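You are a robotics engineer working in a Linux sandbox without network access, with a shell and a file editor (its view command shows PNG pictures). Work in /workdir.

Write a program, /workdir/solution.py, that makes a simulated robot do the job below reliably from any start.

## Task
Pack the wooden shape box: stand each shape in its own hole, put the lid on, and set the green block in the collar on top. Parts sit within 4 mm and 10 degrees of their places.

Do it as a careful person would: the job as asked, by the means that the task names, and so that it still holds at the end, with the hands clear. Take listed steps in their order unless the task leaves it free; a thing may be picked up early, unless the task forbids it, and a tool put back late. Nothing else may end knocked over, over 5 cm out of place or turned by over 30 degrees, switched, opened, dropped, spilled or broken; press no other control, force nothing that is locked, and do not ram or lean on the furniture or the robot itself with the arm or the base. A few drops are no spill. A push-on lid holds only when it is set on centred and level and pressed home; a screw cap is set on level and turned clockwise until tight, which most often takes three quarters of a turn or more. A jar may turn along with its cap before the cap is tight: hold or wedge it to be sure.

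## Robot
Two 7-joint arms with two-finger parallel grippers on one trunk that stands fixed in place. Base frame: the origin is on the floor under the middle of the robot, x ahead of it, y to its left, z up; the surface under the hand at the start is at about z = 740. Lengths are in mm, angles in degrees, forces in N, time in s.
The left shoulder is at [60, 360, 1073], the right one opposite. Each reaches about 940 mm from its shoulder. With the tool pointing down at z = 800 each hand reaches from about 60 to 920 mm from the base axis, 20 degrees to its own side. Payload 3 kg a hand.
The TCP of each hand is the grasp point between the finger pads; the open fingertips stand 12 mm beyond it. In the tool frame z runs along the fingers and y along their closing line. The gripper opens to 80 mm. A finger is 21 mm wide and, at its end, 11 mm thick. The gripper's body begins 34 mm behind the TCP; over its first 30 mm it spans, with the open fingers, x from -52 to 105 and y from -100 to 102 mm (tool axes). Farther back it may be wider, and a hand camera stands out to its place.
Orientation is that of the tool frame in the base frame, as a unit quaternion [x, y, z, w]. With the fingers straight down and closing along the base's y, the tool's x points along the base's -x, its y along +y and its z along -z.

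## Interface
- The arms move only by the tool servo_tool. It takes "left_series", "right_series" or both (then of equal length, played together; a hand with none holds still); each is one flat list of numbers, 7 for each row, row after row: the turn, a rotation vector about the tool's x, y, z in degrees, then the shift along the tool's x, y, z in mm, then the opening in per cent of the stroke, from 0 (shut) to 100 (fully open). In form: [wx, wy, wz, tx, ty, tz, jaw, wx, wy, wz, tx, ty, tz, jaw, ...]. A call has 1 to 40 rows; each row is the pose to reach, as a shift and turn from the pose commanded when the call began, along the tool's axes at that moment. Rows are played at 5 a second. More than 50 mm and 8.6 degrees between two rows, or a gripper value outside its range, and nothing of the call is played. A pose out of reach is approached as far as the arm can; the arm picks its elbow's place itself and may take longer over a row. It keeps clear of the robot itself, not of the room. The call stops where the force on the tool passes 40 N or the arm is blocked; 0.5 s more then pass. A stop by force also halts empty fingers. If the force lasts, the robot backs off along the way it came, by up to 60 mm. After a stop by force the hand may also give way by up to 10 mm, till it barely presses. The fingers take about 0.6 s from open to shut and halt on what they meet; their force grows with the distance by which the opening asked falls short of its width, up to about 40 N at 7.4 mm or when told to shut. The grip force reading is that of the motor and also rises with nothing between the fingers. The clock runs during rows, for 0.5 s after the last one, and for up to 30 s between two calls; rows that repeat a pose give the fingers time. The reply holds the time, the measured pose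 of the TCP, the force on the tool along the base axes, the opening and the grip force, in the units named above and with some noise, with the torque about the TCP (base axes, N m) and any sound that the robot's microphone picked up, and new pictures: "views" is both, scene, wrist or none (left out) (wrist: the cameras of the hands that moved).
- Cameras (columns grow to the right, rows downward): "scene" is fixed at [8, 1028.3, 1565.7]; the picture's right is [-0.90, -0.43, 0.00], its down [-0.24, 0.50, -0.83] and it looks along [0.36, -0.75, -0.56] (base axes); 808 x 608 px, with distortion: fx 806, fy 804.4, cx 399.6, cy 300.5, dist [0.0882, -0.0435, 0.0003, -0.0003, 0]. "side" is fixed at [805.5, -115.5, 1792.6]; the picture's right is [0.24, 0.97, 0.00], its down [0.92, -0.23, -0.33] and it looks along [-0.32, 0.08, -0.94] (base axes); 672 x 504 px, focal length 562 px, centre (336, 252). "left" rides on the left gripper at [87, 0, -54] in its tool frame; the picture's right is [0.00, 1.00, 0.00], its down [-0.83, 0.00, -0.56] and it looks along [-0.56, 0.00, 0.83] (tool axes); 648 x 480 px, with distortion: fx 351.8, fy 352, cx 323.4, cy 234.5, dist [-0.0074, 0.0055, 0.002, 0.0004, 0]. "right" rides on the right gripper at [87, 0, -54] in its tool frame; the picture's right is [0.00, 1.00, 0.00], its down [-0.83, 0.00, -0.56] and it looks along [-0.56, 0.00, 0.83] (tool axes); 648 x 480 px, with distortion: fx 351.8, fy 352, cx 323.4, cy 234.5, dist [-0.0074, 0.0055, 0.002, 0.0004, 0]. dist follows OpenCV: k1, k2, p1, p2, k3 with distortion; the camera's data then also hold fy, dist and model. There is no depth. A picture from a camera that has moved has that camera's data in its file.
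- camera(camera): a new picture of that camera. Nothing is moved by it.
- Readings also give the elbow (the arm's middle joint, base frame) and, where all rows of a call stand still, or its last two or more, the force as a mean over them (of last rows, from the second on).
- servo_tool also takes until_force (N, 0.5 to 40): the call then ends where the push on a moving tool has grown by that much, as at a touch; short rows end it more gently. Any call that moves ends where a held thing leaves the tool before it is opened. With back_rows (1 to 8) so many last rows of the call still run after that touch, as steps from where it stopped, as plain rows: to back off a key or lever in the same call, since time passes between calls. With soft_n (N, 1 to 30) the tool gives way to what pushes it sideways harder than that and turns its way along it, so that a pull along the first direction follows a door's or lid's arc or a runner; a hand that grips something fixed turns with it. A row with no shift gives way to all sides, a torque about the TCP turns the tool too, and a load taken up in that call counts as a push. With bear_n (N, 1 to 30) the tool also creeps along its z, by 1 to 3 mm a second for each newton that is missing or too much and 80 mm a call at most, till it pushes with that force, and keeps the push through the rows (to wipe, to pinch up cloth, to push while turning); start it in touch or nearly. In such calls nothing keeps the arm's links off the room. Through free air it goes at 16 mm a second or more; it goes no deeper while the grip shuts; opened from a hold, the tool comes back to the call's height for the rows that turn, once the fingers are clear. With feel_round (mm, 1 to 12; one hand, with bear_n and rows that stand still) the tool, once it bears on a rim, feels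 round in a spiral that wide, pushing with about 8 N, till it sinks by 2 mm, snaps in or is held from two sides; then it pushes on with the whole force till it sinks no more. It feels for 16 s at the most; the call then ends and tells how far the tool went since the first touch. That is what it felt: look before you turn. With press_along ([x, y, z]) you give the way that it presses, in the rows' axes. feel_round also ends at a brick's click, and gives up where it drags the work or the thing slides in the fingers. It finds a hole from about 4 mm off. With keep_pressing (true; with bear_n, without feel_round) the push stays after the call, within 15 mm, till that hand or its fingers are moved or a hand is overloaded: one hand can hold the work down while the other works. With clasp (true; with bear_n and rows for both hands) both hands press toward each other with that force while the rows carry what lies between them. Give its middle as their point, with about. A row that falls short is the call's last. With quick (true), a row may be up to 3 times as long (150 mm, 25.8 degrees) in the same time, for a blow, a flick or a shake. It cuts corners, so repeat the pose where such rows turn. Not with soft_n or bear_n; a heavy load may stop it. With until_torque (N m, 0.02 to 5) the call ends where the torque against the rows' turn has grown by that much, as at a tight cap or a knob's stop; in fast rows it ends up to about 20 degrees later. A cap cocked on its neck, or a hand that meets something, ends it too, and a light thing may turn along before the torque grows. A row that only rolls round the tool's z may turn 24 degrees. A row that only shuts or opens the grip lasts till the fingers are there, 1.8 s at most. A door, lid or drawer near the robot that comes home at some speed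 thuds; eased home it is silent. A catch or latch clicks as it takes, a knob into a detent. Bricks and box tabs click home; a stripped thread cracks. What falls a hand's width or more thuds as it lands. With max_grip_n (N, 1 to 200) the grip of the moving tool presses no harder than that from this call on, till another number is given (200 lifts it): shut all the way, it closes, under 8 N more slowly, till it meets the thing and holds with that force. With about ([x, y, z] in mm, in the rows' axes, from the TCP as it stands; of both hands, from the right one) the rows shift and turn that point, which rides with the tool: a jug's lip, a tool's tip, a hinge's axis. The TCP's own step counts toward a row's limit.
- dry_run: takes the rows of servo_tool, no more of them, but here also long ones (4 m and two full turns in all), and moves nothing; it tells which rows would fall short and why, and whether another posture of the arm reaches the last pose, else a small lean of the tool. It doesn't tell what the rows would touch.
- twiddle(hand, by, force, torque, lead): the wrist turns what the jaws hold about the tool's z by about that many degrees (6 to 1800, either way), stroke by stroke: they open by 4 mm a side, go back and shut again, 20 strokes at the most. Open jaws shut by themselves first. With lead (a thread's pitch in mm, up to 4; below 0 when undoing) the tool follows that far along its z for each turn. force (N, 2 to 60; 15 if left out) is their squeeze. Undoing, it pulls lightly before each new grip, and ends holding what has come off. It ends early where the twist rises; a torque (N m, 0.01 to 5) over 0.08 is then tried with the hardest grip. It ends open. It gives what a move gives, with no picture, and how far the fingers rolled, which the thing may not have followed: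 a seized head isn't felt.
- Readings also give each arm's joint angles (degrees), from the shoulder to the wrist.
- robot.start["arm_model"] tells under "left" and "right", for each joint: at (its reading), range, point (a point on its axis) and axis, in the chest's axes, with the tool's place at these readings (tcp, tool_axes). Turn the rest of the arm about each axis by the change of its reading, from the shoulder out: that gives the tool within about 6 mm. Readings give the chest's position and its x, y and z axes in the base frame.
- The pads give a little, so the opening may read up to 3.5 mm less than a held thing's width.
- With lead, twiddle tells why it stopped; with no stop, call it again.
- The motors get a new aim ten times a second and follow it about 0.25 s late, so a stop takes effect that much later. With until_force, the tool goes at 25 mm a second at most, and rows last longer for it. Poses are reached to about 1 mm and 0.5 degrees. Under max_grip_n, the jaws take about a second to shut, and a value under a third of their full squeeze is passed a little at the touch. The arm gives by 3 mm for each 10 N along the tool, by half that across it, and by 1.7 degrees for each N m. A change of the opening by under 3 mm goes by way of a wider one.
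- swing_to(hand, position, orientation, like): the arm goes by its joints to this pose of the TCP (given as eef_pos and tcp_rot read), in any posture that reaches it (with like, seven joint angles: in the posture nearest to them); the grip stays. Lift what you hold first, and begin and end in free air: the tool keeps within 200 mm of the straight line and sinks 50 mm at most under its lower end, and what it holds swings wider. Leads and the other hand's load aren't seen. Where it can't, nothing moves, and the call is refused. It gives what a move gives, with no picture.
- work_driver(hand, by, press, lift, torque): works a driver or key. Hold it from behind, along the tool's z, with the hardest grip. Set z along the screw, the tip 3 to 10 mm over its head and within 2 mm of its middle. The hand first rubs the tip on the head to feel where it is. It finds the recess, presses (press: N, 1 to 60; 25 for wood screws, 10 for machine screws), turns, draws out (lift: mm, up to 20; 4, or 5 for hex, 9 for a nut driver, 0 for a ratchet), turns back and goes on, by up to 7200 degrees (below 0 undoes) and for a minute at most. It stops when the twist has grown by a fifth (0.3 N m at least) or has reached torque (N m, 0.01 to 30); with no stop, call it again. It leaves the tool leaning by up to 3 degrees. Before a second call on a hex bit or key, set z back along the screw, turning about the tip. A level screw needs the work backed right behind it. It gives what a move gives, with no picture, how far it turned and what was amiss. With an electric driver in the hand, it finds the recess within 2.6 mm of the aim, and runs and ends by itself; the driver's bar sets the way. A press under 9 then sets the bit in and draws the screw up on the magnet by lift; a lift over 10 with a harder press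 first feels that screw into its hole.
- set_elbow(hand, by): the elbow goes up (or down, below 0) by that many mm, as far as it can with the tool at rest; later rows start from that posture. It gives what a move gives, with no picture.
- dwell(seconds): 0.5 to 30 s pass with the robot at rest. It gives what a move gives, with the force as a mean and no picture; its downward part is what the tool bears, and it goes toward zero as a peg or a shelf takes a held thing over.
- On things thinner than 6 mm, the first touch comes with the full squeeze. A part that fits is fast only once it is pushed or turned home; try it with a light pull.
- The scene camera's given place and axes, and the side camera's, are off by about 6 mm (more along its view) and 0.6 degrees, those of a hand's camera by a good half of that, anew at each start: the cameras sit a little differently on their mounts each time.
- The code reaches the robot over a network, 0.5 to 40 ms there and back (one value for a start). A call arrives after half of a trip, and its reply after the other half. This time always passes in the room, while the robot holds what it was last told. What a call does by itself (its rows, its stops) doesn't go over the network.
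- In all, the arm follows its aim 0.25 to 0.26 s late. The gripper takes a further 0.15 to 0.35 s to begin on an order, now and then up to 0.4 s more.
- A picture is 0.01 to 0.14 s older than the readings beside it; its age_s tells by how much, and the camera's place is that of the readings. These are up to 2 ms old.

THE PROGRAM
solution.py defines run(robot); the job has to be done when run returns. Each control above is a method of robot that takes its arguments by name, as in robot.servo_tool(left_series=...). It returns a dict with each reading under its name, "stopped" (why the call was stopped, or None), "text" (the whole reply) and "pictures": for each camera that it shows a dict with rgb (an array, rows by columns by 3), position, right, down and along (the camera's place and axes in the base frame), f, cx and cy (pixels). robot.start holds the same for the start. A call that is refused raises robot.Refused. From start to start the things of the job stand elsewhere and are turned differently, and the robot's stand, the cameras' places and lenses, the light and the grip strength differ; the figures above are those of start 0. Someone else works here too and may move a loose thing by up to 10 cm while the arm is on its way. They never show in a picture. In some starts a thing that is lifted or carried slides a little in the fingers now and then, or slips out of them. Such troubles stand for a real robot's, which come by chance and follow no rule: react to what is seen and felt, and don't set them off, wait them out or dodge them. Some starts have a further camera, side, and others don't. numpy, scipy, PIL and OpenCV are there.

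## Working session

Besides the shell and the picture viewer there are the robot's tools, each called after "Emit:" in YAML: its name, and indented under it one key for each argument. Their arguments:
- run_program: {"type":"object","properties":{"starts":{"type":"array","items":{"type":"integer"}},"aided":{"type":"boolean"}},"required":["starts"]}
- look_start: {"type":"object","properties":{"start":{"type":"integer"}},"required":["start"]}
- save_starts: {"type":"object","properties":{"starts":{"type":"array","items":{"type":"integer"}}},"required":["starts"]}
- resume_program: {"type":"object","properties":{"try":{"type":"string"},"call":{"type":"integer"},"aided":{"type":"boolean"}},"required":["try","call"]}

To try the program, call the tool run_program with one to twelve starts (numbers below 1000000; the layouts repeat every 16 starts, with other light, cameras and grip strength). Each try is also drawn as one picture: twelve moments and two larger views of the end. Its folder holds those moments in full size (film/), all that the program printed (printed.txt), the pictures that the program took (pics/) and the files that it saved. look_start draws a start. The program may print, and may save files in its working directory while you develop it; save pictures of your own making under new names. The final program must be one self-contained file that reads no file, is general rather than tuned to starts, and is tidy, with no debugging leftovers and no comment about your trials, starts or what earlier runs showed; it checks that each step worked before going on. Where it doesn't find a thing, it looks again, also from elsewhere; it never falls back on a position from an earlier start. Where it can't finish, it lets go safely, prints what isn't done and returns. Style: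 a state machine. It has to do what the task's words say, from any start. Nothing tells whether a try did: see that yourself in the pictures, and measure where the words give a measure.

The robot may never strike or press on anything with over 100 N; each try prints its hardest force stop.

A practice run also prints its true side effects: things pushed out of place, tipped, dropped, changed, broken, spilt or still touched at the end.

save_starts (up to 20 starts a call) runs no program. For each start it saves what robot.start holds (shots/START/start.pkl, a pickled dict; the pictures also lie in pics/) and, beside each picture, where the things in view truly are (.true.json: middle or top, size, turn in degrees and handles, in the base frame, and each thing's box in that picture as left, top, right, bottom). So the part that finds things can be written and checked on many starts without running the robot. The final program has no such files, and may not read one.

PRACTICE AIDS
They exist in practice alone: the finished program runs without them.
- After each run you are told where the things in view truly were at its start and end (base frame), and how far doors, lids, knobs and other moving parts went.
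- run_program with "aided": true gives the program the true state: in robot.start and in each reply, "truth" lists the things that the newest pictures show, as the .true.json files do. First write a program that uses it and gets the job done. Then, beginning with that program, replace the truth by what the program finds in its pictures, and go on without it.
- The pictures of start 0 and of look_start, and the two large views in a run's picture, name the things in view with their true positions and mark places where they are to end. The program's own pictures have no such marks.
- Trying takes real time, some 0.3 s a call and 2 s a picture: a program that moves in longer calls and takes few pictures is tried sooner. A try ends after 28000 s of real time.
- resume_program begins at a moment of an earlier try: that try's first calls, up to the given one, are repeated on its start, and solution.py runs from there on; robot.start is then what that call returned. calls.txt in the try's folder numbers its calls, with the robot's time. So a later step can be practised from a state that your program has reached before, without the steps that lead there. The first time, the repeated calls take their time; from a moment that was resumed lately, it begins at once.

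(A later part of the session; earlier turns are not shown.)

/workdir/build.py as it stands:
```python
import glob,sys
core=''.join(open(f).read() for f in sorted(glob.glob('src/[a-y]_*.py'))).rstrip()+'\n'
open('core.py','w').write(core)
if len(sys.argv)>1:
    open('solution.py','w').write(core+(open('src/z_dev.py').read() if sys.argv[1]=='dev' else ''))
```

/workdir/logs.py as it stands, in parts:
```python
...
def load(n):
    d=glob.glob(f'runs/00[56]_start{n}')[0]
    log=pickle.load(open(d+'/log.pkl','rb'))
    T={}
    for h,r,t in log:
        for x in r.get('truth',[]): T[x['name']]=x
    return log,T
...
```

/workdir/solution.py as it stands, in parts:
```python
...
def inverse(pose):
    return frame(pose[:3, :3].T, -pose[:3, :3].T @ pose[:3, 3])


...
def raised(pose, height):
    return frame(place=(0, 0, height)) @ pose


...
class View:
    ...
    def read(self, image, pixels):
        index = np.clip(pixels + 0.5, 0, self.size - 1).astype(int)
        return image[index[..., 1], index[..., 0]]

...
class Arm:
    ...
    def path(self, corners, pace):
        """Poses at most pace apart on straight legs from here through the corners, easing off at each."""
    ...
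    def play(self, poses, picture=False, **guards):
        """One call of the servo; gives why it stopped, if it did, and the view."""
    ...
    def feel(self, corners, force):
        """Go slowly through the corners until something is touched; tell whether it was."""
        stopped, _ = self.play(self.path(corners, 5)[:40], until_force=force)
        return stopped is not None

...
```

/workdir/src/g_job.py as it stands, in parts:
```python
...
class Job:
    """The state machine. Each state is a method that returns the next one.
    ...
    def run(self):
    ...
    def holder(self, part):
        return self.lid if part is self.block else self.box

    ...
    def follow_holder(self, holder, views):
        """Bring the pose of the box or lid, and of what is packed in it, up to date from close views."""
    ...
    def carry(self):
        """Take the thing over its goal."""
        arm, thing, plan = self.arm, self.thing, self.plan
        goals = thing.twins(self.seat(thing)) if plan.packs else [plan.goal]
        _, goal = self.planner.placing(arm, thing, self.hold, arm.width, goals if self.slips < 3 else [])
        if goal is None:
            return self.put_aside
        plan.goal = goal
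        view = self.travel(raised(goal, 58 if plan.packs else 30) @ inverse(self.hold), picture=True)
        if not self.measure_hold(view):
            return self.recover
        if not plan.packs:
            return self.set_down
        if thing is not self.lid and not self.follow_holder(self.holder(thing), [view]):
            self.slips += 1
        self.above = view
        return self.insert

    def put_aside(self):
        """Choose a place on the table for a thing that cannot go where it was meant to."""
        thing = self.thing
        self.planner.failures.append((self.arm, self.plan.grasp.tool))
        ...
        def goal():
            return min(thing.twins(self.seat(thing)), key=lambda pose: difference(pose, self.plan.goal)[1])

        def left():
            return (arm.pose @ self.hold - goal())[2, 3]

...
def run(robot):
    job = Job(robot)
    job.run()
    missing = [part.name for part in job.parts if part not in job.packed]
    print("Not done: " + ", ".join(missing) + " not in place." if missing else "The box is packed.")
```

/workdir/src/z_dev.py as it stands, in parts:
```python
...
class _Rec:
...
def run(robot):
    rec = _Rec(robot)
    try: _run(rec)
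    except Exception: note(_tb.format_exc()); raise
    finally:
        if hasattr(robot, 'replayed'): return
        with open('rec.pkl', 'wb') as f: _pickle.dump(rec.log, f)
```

```bash
cd /workdir; cat runs/004_start0/solution.py | tail -45; head -c 5000 runs/004_start0/printed.txt; cat runs/007_start0/pics/004_right.json
```

```text
        p=np.array(p,float)
        r=s.robot.servo_tool(**{h+'_series':s.rows(h,p,R,s.jaw[h],hold,step)},views=views,**kw); s.r=r; s.log.append((h,r,tag))
        p1,R1=s.pose(h)
        print(len(s.log)-1,tag,h,p1,'err',p1-p,np.degrees(Rot.from_matrix(R1@R.T).as_rotvec()),r['stopped'],'F',r[h+'_contact_force'],r.get(h+'_mean force'),'w',r[h+'_grip_width'],r[h+'_grip_force'],r['clock'])
        s.cmd[h]=(p,R)
        if r['stopped']: s.cmd[h]=(p1,R); print(r['text'])
        return r
    def look(s,h,at,dist,yaw,pitch,jaw=100,tag=''):
        R=ori(yaw,pitch)
        cam=np.array(at)-dist*(R@np.array([-.563,0,.826]))
        s.go(h,cam-R@np.array([87,0,-54.]),R,jaw,views='wrist',tag=tag)
    def truth(s,n):
        return [t for t in s.r['truth'] if t['name']==n][0]
    def save(s): pickle.dump(s.log,open('log.pkl','wb'))
def run(robot):
    x=X(robot)
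    try:
        x.go('left',[400,450,1000],ori(0))
        P=np.array([560,-150,860.])
        x.go('right',P,ori(10),tag='go')
        for k in range(3):
            x.go('right',P+[0,0,30],tag='up30');x.go('right',P,tag='back')
        for s in (0.1,0.3,1,3):
            for k in range(6): x.go('right',x.cmd['right'][0]+[s,0,0],tag=f'x{s}')
        for k in range(6): x.go('right',x.cmd['right'][0]+[0,0,-3],tag='z3')
        for k in range(6): x.go('right',x.cmd['right'][0]+[0,0,-3],tag='z3 until',until_force=6)
        for k in range(4): x.go('right',x.cmd['right'][0]+[0,0,10],tag='z10 step1',step=1)
        for k in range(4): x.go('right',x.cmd['right'][0]+[0,0,-10],tag='z10 soft',soft_n=2)
        for k in range(4): x.go('right',x.cmd['right'][0]+[0,0,10],tag='z10 nohold',hold=0)
        for k in range(5): x.go('right',None,ori(10+k*.5+.5),tag='yaw.5')
        for k in range(3): x.go('right',None,tag='still')
        x.go('right',[600,-150,900],ori(0))
        for hand,yaw in(('right',23),('right',203-360),('right',203)):
          for pitch in (0,10,20,30,40,50):
            best=None
            for d in range(780,920,5):
                a=np.radians(23);p=np.array([60+d*np.cos(a),-360+d*np.sin(a),772])
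                p0,R0=x.cmd[hand];o=[]
                for t in np.linspace(0,1,11)[1:]:
                    R=ori(yaw*t,(-pitch if yaw==23 else pitch)*t)
                    o+=list(np.degrees(Rot.from_matrix(R0.T@R).as_rotvec()))+list(R0.T@(p-p0)*t)+[50]
                r=robot.dry_run(right_series=[float(v) for v in o])
                if 'every' not in r['text']: break
            print(yaw,pitch,d,r['text'])
    finally: x.save()
0  left [400.4 452.6 999.4] err [ 0.4  2.6 -0.6] [0. 0. 0.] None F [-0.2, 0.0, 0.4] [-0.54, 0.38, -0.14] w 80.2 0.0 2.8
1 go right [ 558.6 -150.2  859.1] err [-1.4 -0.2 -0.9] [-0.09 -0.24 -0.13] None F [0.4, 0.4, 0.2] [0.23, 0.48, -0.32] w 80.0 0.1 4.9
2 up30 right [ 557.9 -149.7  891.3] err [-2.1  0.3  1.3] [-0.09 -0.24 -0.13] None F [0.6, -0.6, -0.2] [-0.35, 0.07, 0.26] w 80.0 0.0 6.0
3 back right [ 558.3 -149.3  861.5] err [-1.7  0.7  1.5] [ 0.02 -0.23 -0.13] None F [0.5, -0.6, 0.1] [0.4, 0.01, -0.61] w 80.0 0.2 7.2
4 up30 right [ 559.2 -149.2  890.5] err [-0.8  0.8  0.5] [ 0.02 -0.23 -0.13] None F [0.3, -0.3, 0.5] [0.0, -0.41, 0.51] w 80.0 0.0 8.3
5 back right [ 558.7 -150.8  860. ] err [-1.3 -0.8  0. ] [ 0.02 -0.23 -0.13] None F [0.9, -0.7, -0.4] [0.33, -0.26, -0.78] w 80.0 0.1 9.4
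6 up30 right [ 560.2 -150.2  890.3] err [ 0.2 -0.2  0.3] [ 0.02 -0.23 -0.13] None F [-0.3, -0.4, 0.5] [-0.04, -0.08, 0.29] w 80.0 0.0 10.5
7 back right [ 560.  -150.6  860.6] err [ 0.  -0.6  0.6] [ 0.02 -0.23 -0.13] None F [0.1, -0.8, -0.1] [0.13, 0.2, -0.51] w 80.0 0.0 11.6
8 x0.1 right [ 560.5 -150.5  860.8] err [ 0.4 -0.5  0.8] [ 0.02 -0.23 -0.13] None F [0.3, 0.2, 0.6] [-0.3, -0.04, -0.05] w 80.0 0.1 12.7
9 x0.1 right [ 560.  -149.5  861. ] err [-0.2  0.5  1. ] [-0.09 -0.24 -0.13] None F [-0.1, 0.3, -0.2] [0.09, 0.24, 0.05] w 80.0 0.1 13.9
10 x0.1 right [ 560.6 -150.5  860. ] err [ 0.3 -0.5  0. ] [ 0.02 -0.23 -0.13] None F [-0.5, 0.3, -1.5] [0.16, 0.08, -0.27] w 80.0 0.0 15.0
11 x0.1 right [ 560.6 -150.4  860. ] err [ 0.2 -0.4  0. ] [ 0.02 -0.23 -0.13] None F [0.4, -0.2, 0.6] [0.19, 0.0, 0.18] w 80.0 0.1 16.1
12 x0.1 right [ 560.6 -150.5  860. ] err [ 0.1 -0.5  0. ] [ 0.02 -0.23 -0.13] None F [-0.7, 0.1, -0.8] [0.26, 0.3, -0.08] w 80.0 0.1 17.2
13 x0.1 right [ 560.6 -150.5  860. ] err [-0.  -0.5  0. ] [ 0.02 -0.23 -0.13] None F [0.9, 0.5, -0.3] [-0.22, -0.18, 0.0] w 80.0 0.0 18.3
14 x0.3 right [ 560.6 -150.5  860. ] err [-0.3 -0.5  0. ] [ 0.02 -0.23 -0.13] None F [0.2, 0.3, 0.5] [0.24, 0.26, 0.13] w 80.0 0.0 19.4
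15 x0.3 right [ 560.6 -150.4  860. ] err [-0.6 -0.4  0. ] [ 0.02 -0.23 -0.13] None F [-0.5, -0.2, -0.3] [-0.33, 0.02, -0.04] w 80.0 0.1 20.6
16 x0.3 right [ 560.6 -150.4  860. ] err [-0.9 -0.4  0. ] [ 0.02 -0.23 -0.13] None F [0.1, 0.0, 0.1] [-0.02, -0.21, -0.14] w 80.0 0.0 21.7
17 x0.3 right [ 561.4 -149.8  859.9] err [-0.4  0.2 -0.1] [ 0.02 -0.23 -0.13] None F [-0.7, -0.9, 0.2] [0.02, 0.34, 0.03] w 80.0 0.1 22.8
18 x0.3 right [ 561.5 -149.8  859.9] err [-0.6  0.2 -0.1] [ 0.02 -0.23 -0.13] None F [0.4, 0.3, -1.0] [-0.07, 0.04, 0.02] w 80.0 0.0 23.9
19 x0.3 right [ 561.5 -149.8  859.9] err [-0.9  0.2 -0.1] [ 0.02 -0.23 -0.13] None F [-0.4, 0.2, -0.2] [-0.08, 0.21, 0.02] w 80.0 0.1 25.0
20 x1 right [ 563.  -150.4  860. ] err [-0.4 -0.4  0. ] [ 0.02 -0.23 -0.13] None F [-0.6, -0.3, -0.2] [0.23, -0.2, 0.45] w 80.0 0.1 26.1
21 x1 right [ 563.7 -150.1  861.1] err [-0.7 -0.1  1.1] [ 0.02 -0.23 -0.13] None F [0.5, 0.1, -0.8] [0.21, 0.3, 0.04] w 80.0 0.1 27.3
22 x1 right [ 565.8 -150.6  861. ] err [ 0.4 -0.6  1. ] [ 0.02 -0.23 -0.13] None F [-0.4, 0.2, 1.0] [0.05, 0.15, 0.25] w 80.0 0.1 28.4
23 x1 right [ 567.1 -150.9  860. ] err [ 0.7 -0.9  0. ] [ 0.02 -0.23 -0.13] None F [-0.1, 0.2, -0.3] [0.15, -0.26, -0.32] w 80.0 0.0 29.5
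24 x1 right [ 567.1 -150.8  860. ] err [-0.3 -0.8  0. ] [-0.09 -0.24 -0.13] None F [0.1, 0.4, 0.4] [-0.15, -0.19, -0.31] w 80.0 0.2 30.6
25 x1 right [ 568.3 -151.6  860. ] err [-0.1 -1.6  0. ] [ 0.02 -0.23 -0.13] None F [0.1, 0.3, -0.2] [0.0, 0.11, 0.2] w 80.0 0.1 31.8
26 x3 right [ 571.4 -151.5  860.1] err [ 0.  -1.5  0.1] [ 0.02 -0.23 -0.13] None F [0.4, -0.6, -0.5] [-0.18, -0.13, 0.14] w 80.0 0.1 32.9
27 x3 right [ 574.2 -151.3  859.3] err [-0.2 -1.3 -0.7] [ 0.02 -0.23 -0.13] None F [0.5, -0.7, 0.0] [0.18, -0.19, -0.09] w 80.0 0.0 34.0
28 x3 right [ 577.4 -151.1  859.5] err [ 0.  -1.1 -0.5] [ 0.02 -0.23 -0.13] None F [-0.2, 0.7, 0.4] [0.02, 0.01, 0.02] w 80.0 0.1 35.1
29 x3 right [ 580.8 -150.9  859. ] err [ 0.4 -0.9 -1. ] [-0.09 -0.24 -0.13] None F [-0.7, 0.6, 0.9] [-0.03, 0.23, -0.06] w 80.0 0.1 36.2
30 x3 right [ 583.8 -150.8  859.4] err [ 0.4 -0.8 -0.6] [ 0.02 -0.23 -0.13] None F [0.0, -0.1, -1.0] [0.21, -0.11, 0.01] w 80.0 0.2 37.3
31 x3 right [ 586.7 -151.2  859.7] err [ 0.3 -1.2 -0.3] [-0.09 -0.24 -0.13] None F [0.0, 0.8, -0.1] [0.16, 0.26, -0.37] w 80.0 0.1 38.5
32 z3 right [ 586.7 -150.8  856.7] err [ 0.3 -0.8 -0.3] [ 0.02 -0.23 -0.13] None F [-0.2, -0.1, -0.4] [0.0, -0.06, -0.18] w 80.0 0.0 39.6
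33 z3 right [ 586.3 -150.1  853.1] err [-0.1 -0.1 -0.9] [ 0.02 -0.23 -0.13] None F [-0.2, 0.3, 0.2] [0.09, 0.07, -0.23] w 80.0 0.0 40.7
34 z3 right [ 586.3 -150.1  849.7] err [-0.1 -0.1 -1.3] [ 0.02 -0.23 -0.13] None F [-0.4, 0.2, 0.4] [0.18, 0.39, -0.32] w 80.0 0.2 41.8
35 z3 right [ 586.2 -150.3  847.7] err [-0.2 -0.3 -0.3] [ 0.02 -0.23 -0.13] None F [-0.3, 0.5, 0.1] [-0.03, -0.26, -0.31] w 80.0 0.1 42.9
36 z3 right [ 587.2 -149.5  844.5] err [ 0.8  0.5 -0.5] [ 0.02 -0.23 -0.13] None F [0.0,{"position": [398.7, -219.8, 1109.8], "right": [0.0028, 1.0, -0.0022], "down": [0.9838, -0.0024, 0.1791], "along": [0.1791, -0.0028, -0.9838], "f": 351.8, "cx": 323.4, "cy": 234.5, "fy": 352.0, "dist": [-0.0074, 0.0055, 0.002, 0.0004, 0], "model": "radial", "age_s": 0.025}
```

```bash
cd /workdir; head -22 runs/004_start0/solution.py; sed -n 37,70p runs/004_start0/printed.txt | cut -c1-110; python3 - <<'EOF'
import pickle
l=pickle.load(open('runs/004_start0/log.pkl','rb'))
print(l[5][1]['text'])
print(l[5][1].keys())
EOF
```

```text
import numpy as np, pickle, time, os
from scipy.spatial.transform import Rotation as Rot
np.set_printoptions(precision=2,suppress=True,linewidth=200)
DOWN=np.diag([-1.,1,-1])
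def ori(yaw,pitch=0,roll=0):
    return Rot.from_euler('z',yaw,degrees=True).as_matrix()@DOWN@Rot.from_euler('yx',[pitch,roll],degrees=True).as_matrix()
class X:
    def __init__(s,robot):
        s.robot=robot;s.r=robot.start;s.log=[];s.cmd={h:s.pose(h) for h in('left','right')};s.jaw={'left':100,'right':100}
    def pose(s,h): return np.array(s.r[h+'_eef_pos']),Rot.from_quat(s.r[h+'_tcp_rot']).as_matrix()
    def rows(s,h,p,R,jaw=100,hold=2,step=40):
        p0,R0=s.cmd[h]; d=R0.T@(np.array(p)-p0); w=np.degrees(Rot.from_matrix(R0.T@R).as_rotvec())
        n=int(max(1,np.ceil(np.linalg.norm(d)/step),np.ceil(np.linalg.norm(w)/8)))
        o=[]
        for i in list(range(1,n+1))+[n]*hold: o+=list(w*i/n)+list(d*i/n)+[jaw]
        return [float(v) for v in o]
    def go(s,h,p,R=None,jaw=None,views='none',tag='',hold=2,step=40,**kw):
        if R is None: R=s.cmd[h][1]
        if p is None: p=s.cmd[h][0]
        if jaw is not None: s.jaw[h]=jaw
        p=np.array(p,float)
        r=s.robot.servo_tool(**{h+'_series':s.rows(h,p,R,s.jaw[h],hold,step)},views=views,**kw); s.r=r; s.log.append((h,r,tag))
36 z3 right [ 587.2 -149.5  844.5] err [ 0.8  0.5 -0.5] [ 0.02 -0.23 -0.13] None F [0.0, 0.2, 0.3] [-0.25, 0.2
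37 z3 right [ 586.4 -150.1  842.6] err [ 0.  -0.1  0.6] [ 0.02 -0.23 -0.13] None F [0.4, 0.4, -0.1] [-0.21, -0
38 z3 until right [ 586.4 -150.2  838.9] err [ 0.  -0.2 -0.1] [ 0.02 -0.23 -0.13] None F [0.1, -0.5, -0.5] [-0
39 z3 until right [ 586.  -150.1  836.3] err [-0.4 -0.1  0.3] [ 0.02 -0.23 -0.13] None F [0.0, 0.0, 1.1] [0.22
40 z3 until right [ 586.7 -150.9  832.7] err [ 0.3 -0.9 -0.3] [ 0.02 -0.23 -0.13] None F [-0.9, 0.7, -0.5] [-0
41 z3 until right [ 586.6 -150.9  829.9] err [ 0.2 -0.9 -0.1] [ 0.02 -0.23 -0.13] None F [0.5, 0.3, 0.2] [0.1,
42 z3 until right [ 586.5 -150.9  826.9] err [ 0.1 -0.9 -0.1] [ 0.02 -0.23 -0.13] None F [0.1, 0.0, -0.1] [0.4
43 z3 until right [ 586.4 -151.   823.9] err [ 0.  -1.  -0.1] [ 0.02 -0.23 -0.13] None F [-0.2, 0.2, 0.6] [-0.
44 z10 step1 right [ 587.  -150.   832.7] err [ 0.6  0.  -1.3] [ 0.02 -0.23 -0.13] None F [-0.8, -1.0, -0.1] [
45 z10 step1 right [ 586.3 -150.   843.5] err [-0.1  0.  -0.5] [ 0.02 -0.23 -0.13] None F [-0.6, 0.5, -0.5] [-
46 z10 step1 right [ 586.6 -150.1  855.1] err [ 0.2 -0.1  1.1] [ 0.02 -0.23 -0.13] None F [-0.3, -0.6, -0.1] [
47 z10 step1 right [ 587.6 -149.9  863.4] err [ 1.2  0.1 -0.6] [ 0.02 -0.23 -0.13] None F [-0.9, 0.5, 0.8] [-0
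48 z10 soft right [ 587.2 -149.9  854. ] err [0.8 0.1 0. ] [ 0.02 -0.23 -0.13] None F [0.9, -0.5, 0.1] [0.06, 
49 z10 soft right [ 587.3 -149.5  843.8] err [ 0.9  0.5 -0.2] [ 0.02 -0.23 -0.13] None F [0.2, 0.2, 0.8] [-0.0
50 z10 soft right [ 587.4 -149.8  833.1] err [ 1.   0.2 -0.9] [-0.09 -0.24 -0.13] None F [0.1, 0.1, 0.3] [0.32
51 z10 soft right [ 587.5 -149.6  823.5] err [ 1.1  0.4 -0.5] [-0.09 -0.24 -0.13] None F [-1.0, -0.5, -0.8] [0
52 z10 nohold right [ 588.5 -149.2  833.2] err [ 2.1  0.8 -0.8] [ 0.02 -0.23 -0.13] None F [-0.3, 0.5, -0.5] N
53 z10 nohold right [ 588.1 -149.   842.7] err [ 1.7  1.  -1.3] [ 0.02 -0.23 -0.13] None F [1.0, 0.2, -0.7] No
54 z10 nohold right [ 586.3 -148.9  852.9] err [-0.1  1.1 -1.1] [ 0.02 -0.23 -0.13] None F [0.7, 0.5, -0.2] No
55 z10 nohold right [ 586.5 -150.6  863. ] err [ 0.1 -0.6 -1. ] [-0.1  -0.12 -0.13] None F [0.0, -0.5, 0.4] No
56 yaw.5 right [ 587.1 -150.   863.5] err [ 0.7  0.  -0.5] [ 0.02 -0.23 -0.06] None F [-0.6, -0.2, -0.3] [-0.0
57 yaw.5 right [ 587.1 -150.1  863.5] err [ 0.7 -0.1 -0.5] [-0.1  -0.13 -0.09] None F [0.4, 0.1, -0.1] [0.07, 
58 yaw.5 right [ 587.2 -149.9  862.7] err [ 0.8  0.1 -1.3] [-0.1  -0.13 -0.14] None F [0.0, -0.1, -0.5] [-0.19
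59 yaw.5 right [ 587.1 -149.9  862.6] err [ 0.7  0.1 -1.4] [-0.1  -0.13 -0.07] None F [0.0, -0.1, -0.2] [0.59,
60 yaw.5 right [ 587.1 -149.9  862.6] err [ 0.7  0.1 -1.4] [-0.1  -0.13 -0.1 ] None F [0.3, 0.5, 0.0] [0.32, 0
61 still right [ 587.1 -149.9  862.6] err [ 0.7  0.1 -1.4] [-0.1  -0.13 -0.1 ] None F [-0.1, 0.3, 0.2] [-0.27,
62 still right [ 587.1 -149.9  862.6] err [ 0.7  0.1 -1.4] [-0.1  -0.13 -0.1 ] None F [-1.0, -0.9, 0.3] [0.11,
63 still right [ 587.1 -149.9  862.6] err [ 0.7  0.1 -1.4] [-0.1  -0.13 -0.1 ] None F [-0.1, -0.5, -0.1] [0.0,
64  right [ 601.4 -149.7  898.8] err [ 1.4  0.3 -1.2] [ 0.   -0.23 -0.23] None F [-0.6, 0.9, -1.2] [-0.32, -0.
23 0 805 right hand would fall short: row 10 (row 10: the arm is stretched; short by 5.0 mm and 0.0 degrees; n
23 10 835 right hand would fall short: row 10 (row 10: the arm is stretched; short by 4.0 mm and 0.0 degrees; 
23 20 865 right hand would fall short: row 10 (row 10: the arm is stretched; short by 8.0 mm and 1.0 degrees; 
23 30 885 right hand would fall short: row 10 (row 10: the arm is stretched; short by 8.0 mm and 1.0 degrees; 
23 40 895 right hand would fall short: row 10 (row 10: the arm is stretched; short by 5.0 mm and 1.0 degrees; 
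clock: 9.4
left_eef_pos: [400.4, 452.2, 999.5]
left_tcp_rot: [0.0, 1.0, 0.0, 0.0]
left_contact_force: [-0.2, -0.2, -0.1]
left_mean force: [0.13, -0.2, -0.09]
left_torque: [0.0, 0.0, 0.01]
left_grip_width: 80.2
left_grip_force: 0.0
left_joint angles: [0.5, -30.5, -16.4, 159.0, -10.6, 51.0, -7.0]
left_elbow: [-32.2, 385.1, 1386.0]
right_eef_pos: [558.7, -150.8, 860.0]
right_tcp_rot: [-0.086, 0.996, 0.0, 0.002]
right_contact_force: [0.9, -0.7, -0.4]
right_mean force: [0.33, -0.26, -0.78]
right_torque: [-0.03, 0.0, 0.02]
right_grip_width: 80.0
right_grip_force: 0.1
right_joint angles: [10.6, 18.7, 11.8, 129.4, -7.2, 32.4, 17.9]
right_elbow: [232.1, -311.0, 1349.8]
right joints allow a turn about the tool's z of: [110.0, -260.0]
chest position: [-0.0, 0.0, 1073.0]
chest axes: [[1.0, 0.0, 0.0], [0.0, 1.0, 0.0], [0.0, 0.0, 1.0]]
dict_keys(['stopped', 'text', 'clock', 'left_eef_pos', 'left_tcp_rot', 'left_contact_force', 'left_mean force', 'left_torque', 'left_grip_width', 'left_grip_force', 'left_joint angles', 'left_elbow', 'right_eef_pos', 'right_tcp_rot', 'right_contact_force', 'right_mean force', 'right_torque', 'right_grip_width', 'right_grip_force', 'right_joint angles', 'right_elbow', "right joints allow a turn about the tool's z of", 'chest position', 'chest axes', 'pictures'])
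```

```bash
cd /workdir; grep -i "stopped" runs/003_start0/printed.txt | cut -c1-600 | head -12; python3 - <<'EOF'
import pickle,numpy as np
from PIL import Image
l=pickle.load(open('runs/005_start17/log.pkl','rb'))
for i,e in enumerate(l[:4]):
    r=e[1] if isinstance(e,tuple) else e
    for k,p in r['pictures'].items(): print(i,k,p.keys(),p['rgb'].dtype)
import glob
f=sorted(glob.glob('runs/005_start17/pics/*right.png'))[1];print(f)
a=np.array(Image.open(f))
for e in l:
    r=e[1]
    if 'right' in r['pictures']: print((r['pictures']['right']['rgb']==a).all(),end=' ')
EOF
```

```text
14 oval in right [532.7  25.5 825.9] err [-0.7 -1.4 27.8] [ 0.24 -0.08 -0.16] stopped in row 4 (right hand): the force on the tool changed by as much as was asked; the commanded pose now lies on the row's line, as far along as the tool got F [0.1, -1.2, -0.2] None w 29.8 19.2 33.1
stopped in row 4 (right hand): the force on the tool changed by as much as was asked; the commanded pose now lies on the row's line, as far along as the tool got
16 feel right [532.   24.3 808.4] err [ -0.7  -1.2 -17.5] [ 0.41 -0.24 -0.32] stopped in row 3 (right hand): it sank and bears again, or is held from two sides; the commanded pose is now the measured one F [0.6, 0.3, 1.0] [-1.94, -1.38, 4.91] w 29.8 19.1 37.3
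stopped in row 3 (right hand): it sank and bears again, or is held from two sides; the commanded pose is now the measured one
stopped in row 3 (right hand): it sank and bears again, or is held from two sides; the commanded pose is now the measured one
28 rect in right [595.8  89.5 806.4] err [ 1.1 -0.6  9.3] [ 0.11 -0.23  0.  ] stopped in row 11 (right hand): the force on the tool changed by as much as was asked; the commanded pose now lies on the row's line, as far along as the tool got F [0.3, 0.4, 0.7] None w 23.2 19.1 60.3
stopped in row 11 (right hand): the force on the tool changed by as much as was asked; the commanded pose now lies on the row's line, as far along as the tool got
41 star in right [659.4  90.  824.8] err [-1.3 -0.3 29.4] [-0.11 -0.02 -0.05] stopped in row 5 (right hand): the force on the tool changed by as much as was asked; the commanded pose now lies on the row's line, as far along as the tool got F [0.8, 0.1, 0.1] None w 36.9 20.0 82.9
stopped in row 5 (right hand): the force on the tool changed by as much as was asked; the commanded pose now lies on the row's line, as far along as the tool got
43 feel right [657.8  87.1 806.1] err [ -1.6  -2.9 -18.7] [-0.42 -0.3  -0.62] stopped in row 3 (right hand): it sank and bears again, or is held from two sides; the commanded pose is now the measured one F [0.0, 0.4, 1.0] [-0.54, -0.26, 6.94] w 36.9 20.2 93.0
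stopped in row 3 (right hand): it sank and bears again, or is held from two sides; the commanded pose is now the measured one
stopped in row 3 (right hand): it sank and bears again, or is held from two sides; the commanded pose is now the measured one
0 scene dict_keys(['position', 'right', 'down', 'along', 'f', 'cx', 'cy', 'fy', 'dist', 'model', 'age_s', 'rgb']) uint8
0 right dict_keys(['position', 'right', 'down', 'along', 'f', 'cx', 'cy', 'fy', 'dist', 'model', 'age_s', 'rgb']) uint8
0 left dict_keys(['position', 'right', 'down', 'along', 'f', 'cx', 'cy', 'fy', 'dist', 'model', 'age_s', 'rgb']) uint8
0 side dict_keys(['position', 'right', 'down', 'along', 'f', 'cx', 'cy', 'age_s', 'rgb']) uint8
2 left dict_keys(['position', 'right', 'down', 'along', 'f', 'cx', 'cy', 'fy', 'dist', 'model', 'age_s', 'rgb']) uint8
3 left dict_keys(['position', 'right', 'down', 'along', 'f', 'cx', 'cy', 'fy', 'dist', 'model', 'age_s', 'rgb']) uint8
runs/005_start17/pics/014_right.png
False True False False False False False False False False False False False False False False 
```

```bash
cd /workdir; python3 - <<'EOF'
import re
s=open('src/z_dev.py').read()
s=s.replace("""        if hasattr(robot, 'replayed'): return
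        with open('rec.pkl', 'wb') as f: _pickle.dump(rec.log, f)""","""        if not hasattr(robot, 'replayed'):
            slim = [(n, k, r if isinstance(r, str) else {**r, 'pictures': {c: {a: b for a, b in p.items() if a != 'rgb'} for c, p in r.get('pictures', {}).items()}}) for n, k, r in rec.log]
            with open('rec.pkl', 'wb') as f: _pickle.dump(slim, f)""")
open('src/z_dev.py','w').write(s)

s=open('src/g_job.py').read()
s=s.replace("""                self.follow_holder(self.holder(thing), [view])
            tool = goal() @ inverse(self.hold)
            arm.feel([raised(tool, max(left(), depth + 4)), raised(tool, -4)], 5)
            if left() > depth - 5 and arm.width > 10:
                arm.play([arm.pose] * 3, bear_n=8, feel_round=5)
                if depth - 5 > left() > 2.5:
                    arm.feel([raised(arm.pose, -left() - 4)], 6)
""","""                self.follow_holder(self.holder(thing), [view, self.above])
            tool = goal() @ inverse(self.hold)
            arm.feel([raised(tool, max(left(), depth + 4)), raised(tool, -4)], 5)
            if left() > 2.5 and arm.width > 10:
                arm.feel([raised(arm.pose, -left() - 4)], 9)
            if left() > depth - 3 and arm.width > 10:
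                arm.play([arm.pose] * 3, bear_n=8, feel_round=4)
                if depth - 3 > left() > 2.5:
                    arm.feel([raised(arm.pose, -left() - 4)], 6)
""")
open('src/g_job.py','w').write(s)
EOF
cat > replay.py <<'EOF'
"""replay.py RUN [upto]: run solution.py on the logged replies"""
import pickle,sys,os,numpy as np,importlib.util
from PIL import Image
def load(run):
    log=pickle.load(open(run+'/rec.pkl','rb'))
    first=int(open(run+'/first').read()) if os.path.exists(run+'/first') else 0
    for i,(n,k,r) in enumerate(log):
        if isinstance(r,dict):
            for c,p in r['pictures'].items():
                f='%s/pics/%03d_%s.png'%(run,i+first,c)
                if os.path.exists(f): p['rgb']=np.array(Image.open(f))[...,:3]
    return log
class End(BaseException): pass
class Robot:
    replayed=True
    class Refused(Exception): pass
    def __init__(s,log,upto=10**6): s.log,s.i,s.start,s.upto=log,0,log[0][2],upto
    def __getattr__(s,name):
        def call(**kw):
            s.i+=1
            if s.i>=min(len(s.log),s.upto+1): raise End('end at %d'%s.i)
            n,k,r=s.log[s.i]
            if n!=name or set(k)!=set(kw): raise End('diverged at %d: %s %s vs %s %s'%(s.i,name,list(kw),n,list(k)))
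            if isinstance(r,str): raise s.Refused(r)
            return r
        return call
def job_at(run,upto,module='solution'):
    os.environ.setdefault('TRACE','/tmp/trace.txt')
    m=importlib.import_module(module); log=load(run); rb=Robot(log,upto)
    job=m.Job(m._Rec(rb) if hasattr(m,'_Rec') else rb)
    try: job.run()
    except End as e: print(e)
    return job,log
if __name__=='__main__':
    job_at(sys.argv[1],int(sys.argv[2]) if len(sys.argv)>2 else 10**6)
EOF
python3 build.py dev
```

```text
(no output)
```

Emit:
run_program:
  starts: [33,34,35,36]

```text
start 33: the program did not end by itself; ended at 147 s after 43 calls; force stops 0; side effects: none; picture: runs/008_start33/film.png
truly, at the start (base frame, mm): square shape middle [369.0, -191.0, 760.0], turned 112.0 degrees; oval shape middle [622.0, 26.0, 760.0], turned -177.0 degrees; hexagon shape middle [624.0, -192.0, 760.0], turned -46.0 degrees; rectangle shape middle [673.0, -7.0, 760.0], turned 178.0 degrees; diamond shape middle [542.0, -179.0, 760.0], turned 6.0 degrees; star shape middle [799.0, -65.0, 760.0], turned 127.0 degrees; parallelogram shape middle [721.0, -92.0, 760.0], turned 157.0 degrees; clover shape middle [775.0, -250.0, 760.0], turned -62.0 degrees; shape box lid middle [506.0, 477.0, 772.0], turned 133.0 degrees; top block middle [564.0, -8.0, 760.0], turned -20.0 degrees; shape box middle [595.0, 175.0, 764.0], turned -90.0 degrees; battery pack middle [710.0, -330.0, 749.0], turned -84.0 degrees; face plate middle [565.0, -415.0, 748.0], turned -89.0 degrees; rumble motor middle [695.0, -405.0, 751.0], turned -90.0 degrees; shape set leaflet middle [879.0, 239.0, 873.0], turned -95.0 degrees; rumble motor middle [695.0, -460.0, 751.0], turned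 -90.0 degrees
truly, at the end (base frame, mm): square shape middle [369.0, -191.0, 760.0], turned 112.0 degrees; oval shape middle [622.0, 26.0, 760.0], turned -177.0 degrees; hexagon shape middle [624.0, -192.0, 760.0], turned -46.0 degrees; rectangle shape middle [673.0, -7.0, 760.0], turned 178.0 degrees; diamond shape middle [542.0, -179.0, 760.0], turned 6.0 degrees; star shape middle [799.0, -65.0, 760.0], turned 127.0 degrees; parallelogram shape middle [721.0, -90.0, 760.0], turned 158.0 degrees; clover shape middle [775.0, -250.0, 760.0], turned -62.0 degrees; shape box lid middle [506.0, 477.0, 772.0], turned 133.0 degrees; top block middle [564.0, -8.0, 760.0], turned -20.0 degrees; tennis ball middle [883.0, -182.0, 777.0], turned 63.0 degrees; odds dish middle [883.0, -182.0, 753.0], turned 63.0 degrees; shape box middle [595.0, 175.0, 764.0], turned -90.0 degrees; battery pack middle [710.0, -330.0, 749.0], turned -84.0 degrees; shape set leaflet middle [879.0, 239.0, 873.0], turned -95.0 degrees; rumble motor middle [695.0, -405.0, 751.0], turned -90.0 degrees
Trouble: stopped in row 9 (right hand): the held thing left the tool; the commanded pose is now the measured one
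The parallelogram slipped out of the fingers.

start 34: the program ran to its end; ended at 531 s after 191 calls; force stops 0; side effects: none; picture: runs/008_start34/film.png
truly, at the start (base frame, mm): square shape middle [508.0, -149.0, 760.0], turned 94.0 degrees; oval shape middle [397.0, 170.0, 760.0], turned 145.0 degrees; hexagon shape middle [730.0, -139.0, 760.0], turned 6.0 degrees; rectangle shape middle [753.0, 115.0, 760.0], turned -112.0 degrees; diamond shape middle [653.0, -78.0, 760.0], turned -41.0 degrees; star shape middle [436.0, 3.0, 760.0], turned -99.0 degrees; parallelogram shape middle [540.0, -64.0, 760.0], turned -151.0 degrees; clover shape middle [331.0, -148.0, 760.0], turned -75.0 degrees; shape box lid middle [590.0, 473.0, 772.0], turned 61.0 degrees; top block middle [674.0, 8.0, 760.0], turned -74.0 degrees; shape box middle [595.0, 175.0, 764.0], turned -90.0 degrees; battery pack middle [710.0, -330.0, 749.0], turned -84.0 degrees; face plate middle [565.0, -415.0, 748.0], turned -89.0 degrees
truly, at the end (base frame, mm): square shape middle [532.0, 239.0, 790.0], turned 22.0 degrees; oval shape middle [397.0, 170.0, 760.0], turned 145.0 degrees; hexagon shape middle [531.0, 111.0, 790.0], turned 150.0 degrees; rectangle shape middle [596.0, 239.0, 790.0], turned -91.0 degrees; diamond shape middle [595.0, 111.0, 790.0], turned 180.0 degrees; star shape middle [660.0, 236.0, 790.0], turned -162.0 degrees; parallelogram shape middle [659.0, 175.0, 790.0], turned -92.0 degrees; clover shape middle [660.0, 111.0, 790.0], turned -135.0 degrees; shape box lid middle [590.0, 473.0, 772.0], turned 61.0 degrees; top block middle [674.0, 8.0, 760.0], turned -74.0 degrees; face plate middle [565.0, -415.0, 748.0],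 turned -89.0 degrees; rumble motor middle [695.0, -460.0, 751.0], turned -90.0 degrees; console case middle [598.0, -715.0, 761.0], turned -90.0 degrees; joystick module middle [700.0, -520.0, 758.0], turned -78.0 degrees; rumble motor middle [695.0, -405.0, 751.0], turned -90.0 degrees
Not done: oval, lid, green block not in place.

start 35: the program ran to its end; ended at 496 s after 189 calls; force stops 0; side effects: none; picture: runs/008_start35/film.png
truly, at the start (base frame, mm): square shape middle [450.0, 108.0, 760.0], turned -146.0 degrees; oval shape middle [563.0, 23.0, 760.0], turned -155.0 degrees; hexagon shape middle [740.0, -28.0, 760.0], turned 85.0 degrees; rectangle shape middle [751.0, 127.0, 760.0], turned 31.0 degrees; diamond shape middle [645.0, -3.0, 760.0], turned 126.0 degrees; star shape middle [479.0, -63.0, 760.0], turned -118.0 degrees; parallelogram shape middle [430.0, -141.0, 760.0], turned 7.0 degrees; clover shape middle [420.0, -204.0, 760.0], turned -71.0 degrees; shape box lid middle [582.0, 442.0, 772.0], turned -170.0 degrees; top block middle [671.0, -211.0, 760.0], turned 69.0 degrees; shape box middle [595.0, 175.0, 764.0], turned -90.0 degrees; battery pack middle [710.0, -330.0, 749.0], turned -84.0 degrees; tennis ball middle [812.0, -288.0, 777.0], turned 98.0 degrees; face plate middle [565.0, -415.0, 748.0], turned -89.0 degrees; odds dish middle [812.0, -288.0, 753.0], turned 98.0 degrees; rumble motor middle [695.0, -405.0, 751.0], turned -90.0 degrees
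truly, at the end (base frame, mm): square shape middle [531.0, 239.0, 790.0], turned 109.0 degrees; oval shape middle [530.0, 176.0, 790.0], turned 179.0 degrees; hexagon shape middle [531.0, 110.0, 790.0], turned -150.0 degrees; rectangle shape middle [595.0, 239.0, 790.0], turned -90.0 degrees; diamond shape middle [595.0, 112.0, 790.0], turned -178.0 degrees; star shape middle [661.0, 239.0, 790.0], turned -90.0 degrees; parallelogram shape middle [659.0, 175.0, 790.0], turned 89.0 degrees; clover shape middle [659.0, 111.0, 790.0], turned 44.0 degrees; shape box lid middle [596.0, 175.0, 802.0], turned 180.0 degrees; top block middle [596.0, 175.0, 840.0], turned -91.0 degrees; face plate middle [565.0, -415.0, 748.0], turned -89.0 degrees; rumble motor middle [695.0, -460.0, 751.0], turned -90.0 degrees; console case middle [598.0, -715.0, 761.0], turned -90.0 degrees; joystick module middle [700.0, -520.0, 758.0], turned -78.0 degrees; rumble motor middle [695.0, -405.0, 751.0], turned -90.0 degrees
The box is packed.

start 36: the program ran to its end; ended at 589 s after 214 calls; force stops 0; side effects: none; picture: runs/008_start36/film.png
truly, at the start (base frame, mm): square shape middle [494.0, -125.0, 760.0], turned -104.0 degrees; oval shape middle [578.0, -46.0, 760.0], turned 36.0 degrees; hexagon shape middle [392.0, -37.0, 760.0], turned -53.0 degrees; rectangle shape middle [678.0, 16.0, 760.0], turned -161.0 degrees; diamond shape middle [401.0, -240.0, 760.0], turned 102.0 degrees; star shape middle [772.0, -99.0, 760.0], turned -44.0 degrees; parallelogram shape middle [655.0, -117.0, 760.0], turned -170.0 degrees; clover shape middle [500.0, -11.0, 760.0], turned -124.0 degrees; shape box lid middle [452.0, 459.0, 772.0], turned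 167.0 degrees; top block middle [687.0, -232.0, 760.0], turned 66.0 degrees; shape box middle [595.0, 175.0, 764.0], turned -90.0 degrees; face plate middle [565.0, -415.0, 748.0], turned -89.0 degrees; battery pack middle [710.0, -330.0, 749.0], turned -84.0 degrees; rumble motor middle [695.0, -405.0, 751.0], turned -90.0 degrees; rumble motor middle [695.0, -460.0, 751.0], turned -90.0 degrees; shape set leaflet middle [871.0, 208.0, 873.0], turned -100.0 degrees
truly, at the end (base frame, mm): square shape middle [531.0, 239.0, 790.0], turned -71.0 degrees; oval shape middle [531.0, 176.0, 790.0], turned -1.0 degrees; hexagon shape middle [532.0, 111.0, 790.0], turned 30.0 degrees; rectangle shape middle [596.0, 240.0, 790.0], turned 90.0 degrees; diamond shape middle [595.0, 110.0, 790.0], turned -180.0 degrees; star shape middle [661.0, 239.0, 790.0], turned -91.0 degrees; parallelogram shape middle [660.0, 176.0, 790.0], turned 89.0 degrees; clover shape middle [659.0, 111.0, 790.0], turned -44.0 degrees; shape box lid middle [596.0, 175.0, 802.0], turned 90.0 degrees; top block middle [597.0, 174.0, 840.0], turned 89.0 degrees; face plate middle [565.0, -415.0, 748.0], turned -89.0 degrees; console case middle [598.0, -715.0, 761.0], turned -90.0 degrees; rumble motor middle [695.0, -460.0, 751.0], turned -90.0 degrees; joystick module middle [700.0, -520.0, 758.0], turned -78.0 degrees; rumble motor middle [695.0, -405.0, 751.0], turned -90.0 degrees
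Trouble: stopped in row 23 (left hand): the held thing left the tool; the commanded pose is now the measured one
The rectangle slipped out of the fingers.
The box is packed.
```

```bash
cd /workdir; ls -la runs/008_start3*/trace.txt runs/008_start3*/rec.pkl; tail -45 runs/008_start33/trace.txt | cut -c1-220; tail -5 runs/008_start33/printed.txt;  tail -32 runs/008_start34/trace.txt | cut -c1-220; grep map runs/008_start34/trace.txt
```

```text
-rw-r--r-- 1 agent agent  3157 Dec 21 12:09 runs/008_start33/trace.txt
-rw-r--r-- 1 agent agent 19640 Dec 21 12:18 runs/008_start34/trace.txt
-rw-r--r-- 1 agent agent 21256 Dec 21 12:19 runs/008_start35/trace.txt
-rw-r--r-- 1 agent agent 23618 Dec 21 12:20 runs/008_start36/trace.txt
  #12 l 18.2 [653.6, 231.5, 1039.3] w 80.4 F [0.2, -0.7, -0.4] views=wrist 
  #14 l 21.0 [457.7, 151.0, 1025.0] w 80.4 F [-0.2, 0.3, -0.2] views=wrist 
CALIBRATE  44s
  #16 l 55.8 [591.8, 200.2, 930.1] w 80.4 F [0.5, -0.1, -0.4] views=wrist 
  #18 l 60.1 [609.1, 172.5, 929.5] w 80.4 F [-1.1, -0.3, 0.3] views=wrist 
  #20 l 62.7 [517.3, 204.5, 940.2] w 80.4 F [0.3, 0.0, 0.0] views=wrist 
  #22 l 66.9 [576.9, 161.9, 929.9] w 80.4 F [-0.9, -0.4, -0.4] views=wrist 
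  cal 1.0 [594.75, 175.08, 739.94, -90.29, 0.04] [-0.85, -1.18, 1.91]
  #24 l 72.8 [379.5, 479.0, 1030.5] w 80.4 F [-0.2, -0.5, 0.3] 
  #26 r 78.4 [572.6, 182.2, 930.7] w 79.8 F [0.3, 0.2, 0.1] views=wrist 
  #28 r 82.7 [535.2, 115.2, 931.5] w 79.8 F [-0.1, -0.4, 0.3] views=wrist 
  #30 r 85.3 [536.7, 116.8, 940.7] w 79.8 F [-0.5, 0.3, 0.0] views=wrist 
  #32 r 89.6 [603.7, 153.3, 928.8] w 79.8 F [-0.6, 0.0, 0.3] views=wrist 
  cal 1.0 [594.72, 175.21, 739.81, -89.89, 0.08] [-4.11, -0.83, -2.81]
MAP  49s
  map star [800.0, -64.0, 760.0, 55.0, 0.0]
  map parallelogram [721.0, -92.0, 760.0, 156.0, 0.0]
  map clover [770.0, -250.0, 760.0, 79.0, 0.0]
  map rectangle [673.0, -7.0, 760.0, -1.0, 0.0]
  map diamond [541.0, -179.0, 760.0, 97.0, 0.0]
  map square [368.0, -191.0, 760.0, 23.0, 0.0]
  map oval [622.0, 26.0, 760.0, 93.0, 0.0]
  map hexagon [624.0, -192.0, 760.0, 13.0, 0.0]
  map lid [506.0, 476.0, 740.0, 43.0, 0.0]
  map green block [563.0, -7.0, 760.0, 24.0, 0.0]
  map box [595.0, 175.0, 740.0, -90.0, 0.0]
  map leaflet [783.0, 245.0, 745.0, -5.0, 90.0]
  map ball in its dish [886.0, -170.0, 740.0, 0.0, 0.0]
CHOOSE  96s
  plan parallelogram right packs 11.35 pick [721.0, -92.0, 776.0, 156.0, -10.0, -0.0] put [659.0, 175.0, 806.0, 90.0, -10.0, -0.0] w 23.05 36.05
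LOOK parallelogram 96s
  #34 r 124.4 [720.7, -91.5, 861.4] w 47.9 F [-0.4, -0.1, 0.5] views=wrist 
  thing True q 0.87 sup 0.87 n 60 [720.7, -91.84, 759.88, 158.03, 0.0]
  plan parallelogram right packs 8.91 pick [721.0, -92.0, 776.0, 158.0, -10.0, -0.0] put [659.0, 175.0, 806.0, 90.0, -10.0, -0.0] w 23.05 36.05
GRASP parallelogram 99s
  #35 r 128.6 [720.0, -92.4, 805.9] w 36.0 F [-0.9, -0.1, -0.3] views=wrist 
  #36 r 131.9 [720.7, -91.5, 775.2] w 36.0 F [0.0, -0.9, 0.1] until_force=6 
  #37 r 133.4 [720.7, -91.5, 775.2] w 22.2 F [0.3, -0.4, -0.4] 
  #38 r 136.2 [720.5, -91.2, 860.1] w 0.1 F [0.3, 0.3, 0.1] views=wrist stopped in row 9 (right hand): the held thing left the tool; the commanded pose is now the measured one
TROUBLE stopped in row 9 (right hand): the held thing left the tool; the commanded pose is now the measured one
RECOVER parallelogram 99s
  #39 r 137.7 [720.7, -90.8, 910.9] w 0.1 F [0.5, 0.7, 0.1] 
CHOOSE parallelogram 99s
SEARCH parallelogram 99s
  #41 r 145.0 [689.2, -71.9, 921.8] w 79.3 F [0.4, -0.3, -0.3] 
Trouble: stopped in row 9 (right hand): the held thing left the tool; the commanded pose is now the measured one
The parallelogram slipped out of the fingers.
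  seated oval False q 0.04 sup 0.19 n 88 [0.7, -2.3, -1.2, 8.7, 0.5]
CHOOSE oval 195s
  plan hexagon right packs 3.31 pick [729.0, -140.0, 775.0, -2.0, 0.0, -0.0] put [531.0, 111.0, 804.0, 30.0, -0.0, -0.0] w 33.18 46.18
LOOK hexagon 196s
  #176 l 491.0 [380.6, 479.0, 1032.4] w 79.8 F [0.0, 0.0, 0.2] 
  #178 r 496.8 [728.7, -139.9, 859.4] w 47.9 F [0.7, 1.0, -0.2] views=wrist 
  thing True q 0.78 sup 0.78 n 60 [730.12, -139.14, 759.78, 3.86, 0.0]
  plan hexagon right packs 0.12 pick [730.0, -139.0, 775.0, 4.0, -0.0, -0.0] put [531.0, 111.0, 804.0, 30.0, -0.0, -0.0] w 33.18 46.18
GRASP hexagon 197s
  #179 r 499.8 [729.3, -138.8, 804.7] w 46.0 F [0.1, -0.9, 0.5] views=wrist 
  #180 r 503.1 [731.5, -139.5, 774.6] w 46.0 F [-0.5, -0.5, 0.1] until_force=6 
  #181 r 504.6 [731.6, -139.6, 774.6] w 32.2 F [-0.1, 0.5, -0.4] 
  #182 r 507.0 [732.1, -140.5, 860.4] w 32.2 F [0.4, 0.5, -0.5] views=wrist 
  hold 1.0 moved [-0.5, -0.2, -0.1, 0.0, -0.0, 0.7]
CARRY hexagon 197s
  #184 r 513.8 [530.2, 111.5, 860.8] w 32.2 F [0.6, -0.6, -0.6] views=wrist 
  hold 0.97 moved [0.2, 0.0, -0.1, -0.0, -0.0, 0.2]
  holder True [595.1, 174.95, 740.3, -90.07, 0.04]
INSERT hexagon 198s
  #185 r 515.8 [529.5, 111.0, 831.3] w 32.2 F [0.3, 0.8, 0.2] views=wrist 
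  hold 1.0 moved [-0.4, -0.1, -0.1, 0.0, -0.0, -0.2]
  holder True [595.04, 174.66, 740.4, -90.28, 0.08]
  #186 r 519.5 [530.0, 111.6, 804.8] w 32.2 F [0.2, 0.3, 0.2] until_force=5 stopped in row 11 (right hand): the force on the tool changed by as much as was asked; the commanded pose now 
RELEASE hexagon 199s
  #187 r 521.0 [530.0, 111.5, 804.8] w 40.3 F [0.3, -0.1, 0.9] 
  #188 r 522.5 [530.5, 111.8, 828.0] w 40.3 F [0.5, 0.7, 0.6] 
  #189 r 524.1 [529.3, 110.9, 885.5] w 80.0 F [1.0, -0.7, -0.6] views=wrist 
  holder True [594.77, 174.93, 740.41, -89.99, 0.09]
  seated hexagon True q 0.87 sup 0.87 n 38 [0.9, 0.7, 1.1, -1.0, 1.3]
CHOOSE hexagon 199s
FINISH hexagon 199s
  #191 r 531.1 [380.9, -479.0, 1032.9] w 80.0 F [0.9, 0.2, 0.7] 
  map star [434.0, 4.0, 760.0, 44.0, 0.0]
  map parallelogram [540.0, -64.0, 760.0, 29.0, 0.0]
  map clover [331.0, -148.0, 760.0, 61.0, 0.0]
  map rectangle [753.0, 114.0, 760.0, 69.0, 0.0]
  map diamond [653.0, -78.0, 760.0, 49.0, 0.0]
  map square [508.0, -150.0, 760.0, 8.0, 0.0]
  map oval [397.0, 170.0, 760.0, 55.0, 0.0]
  map hexagon [730.0, -139.0, 760.0, 6.0, 0.0]
  map lid [590.0, 473.0, 740.0, 61.0, 0.0]
  map green block [674.0, 8.0, 760.0, 17.0, 0.0]
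  map box [595.0, 175.0, 740.0, -90.0, 0.0]
  map leaflet [804.0, 97.0, 744.0, 1.0, 90.0]
  map ball in its dish [831.0, -293.0, 740.0, 0.0, 0.0]ls: cannot access 'runs/008_start3*/rec.pkl': No such file or directory
```

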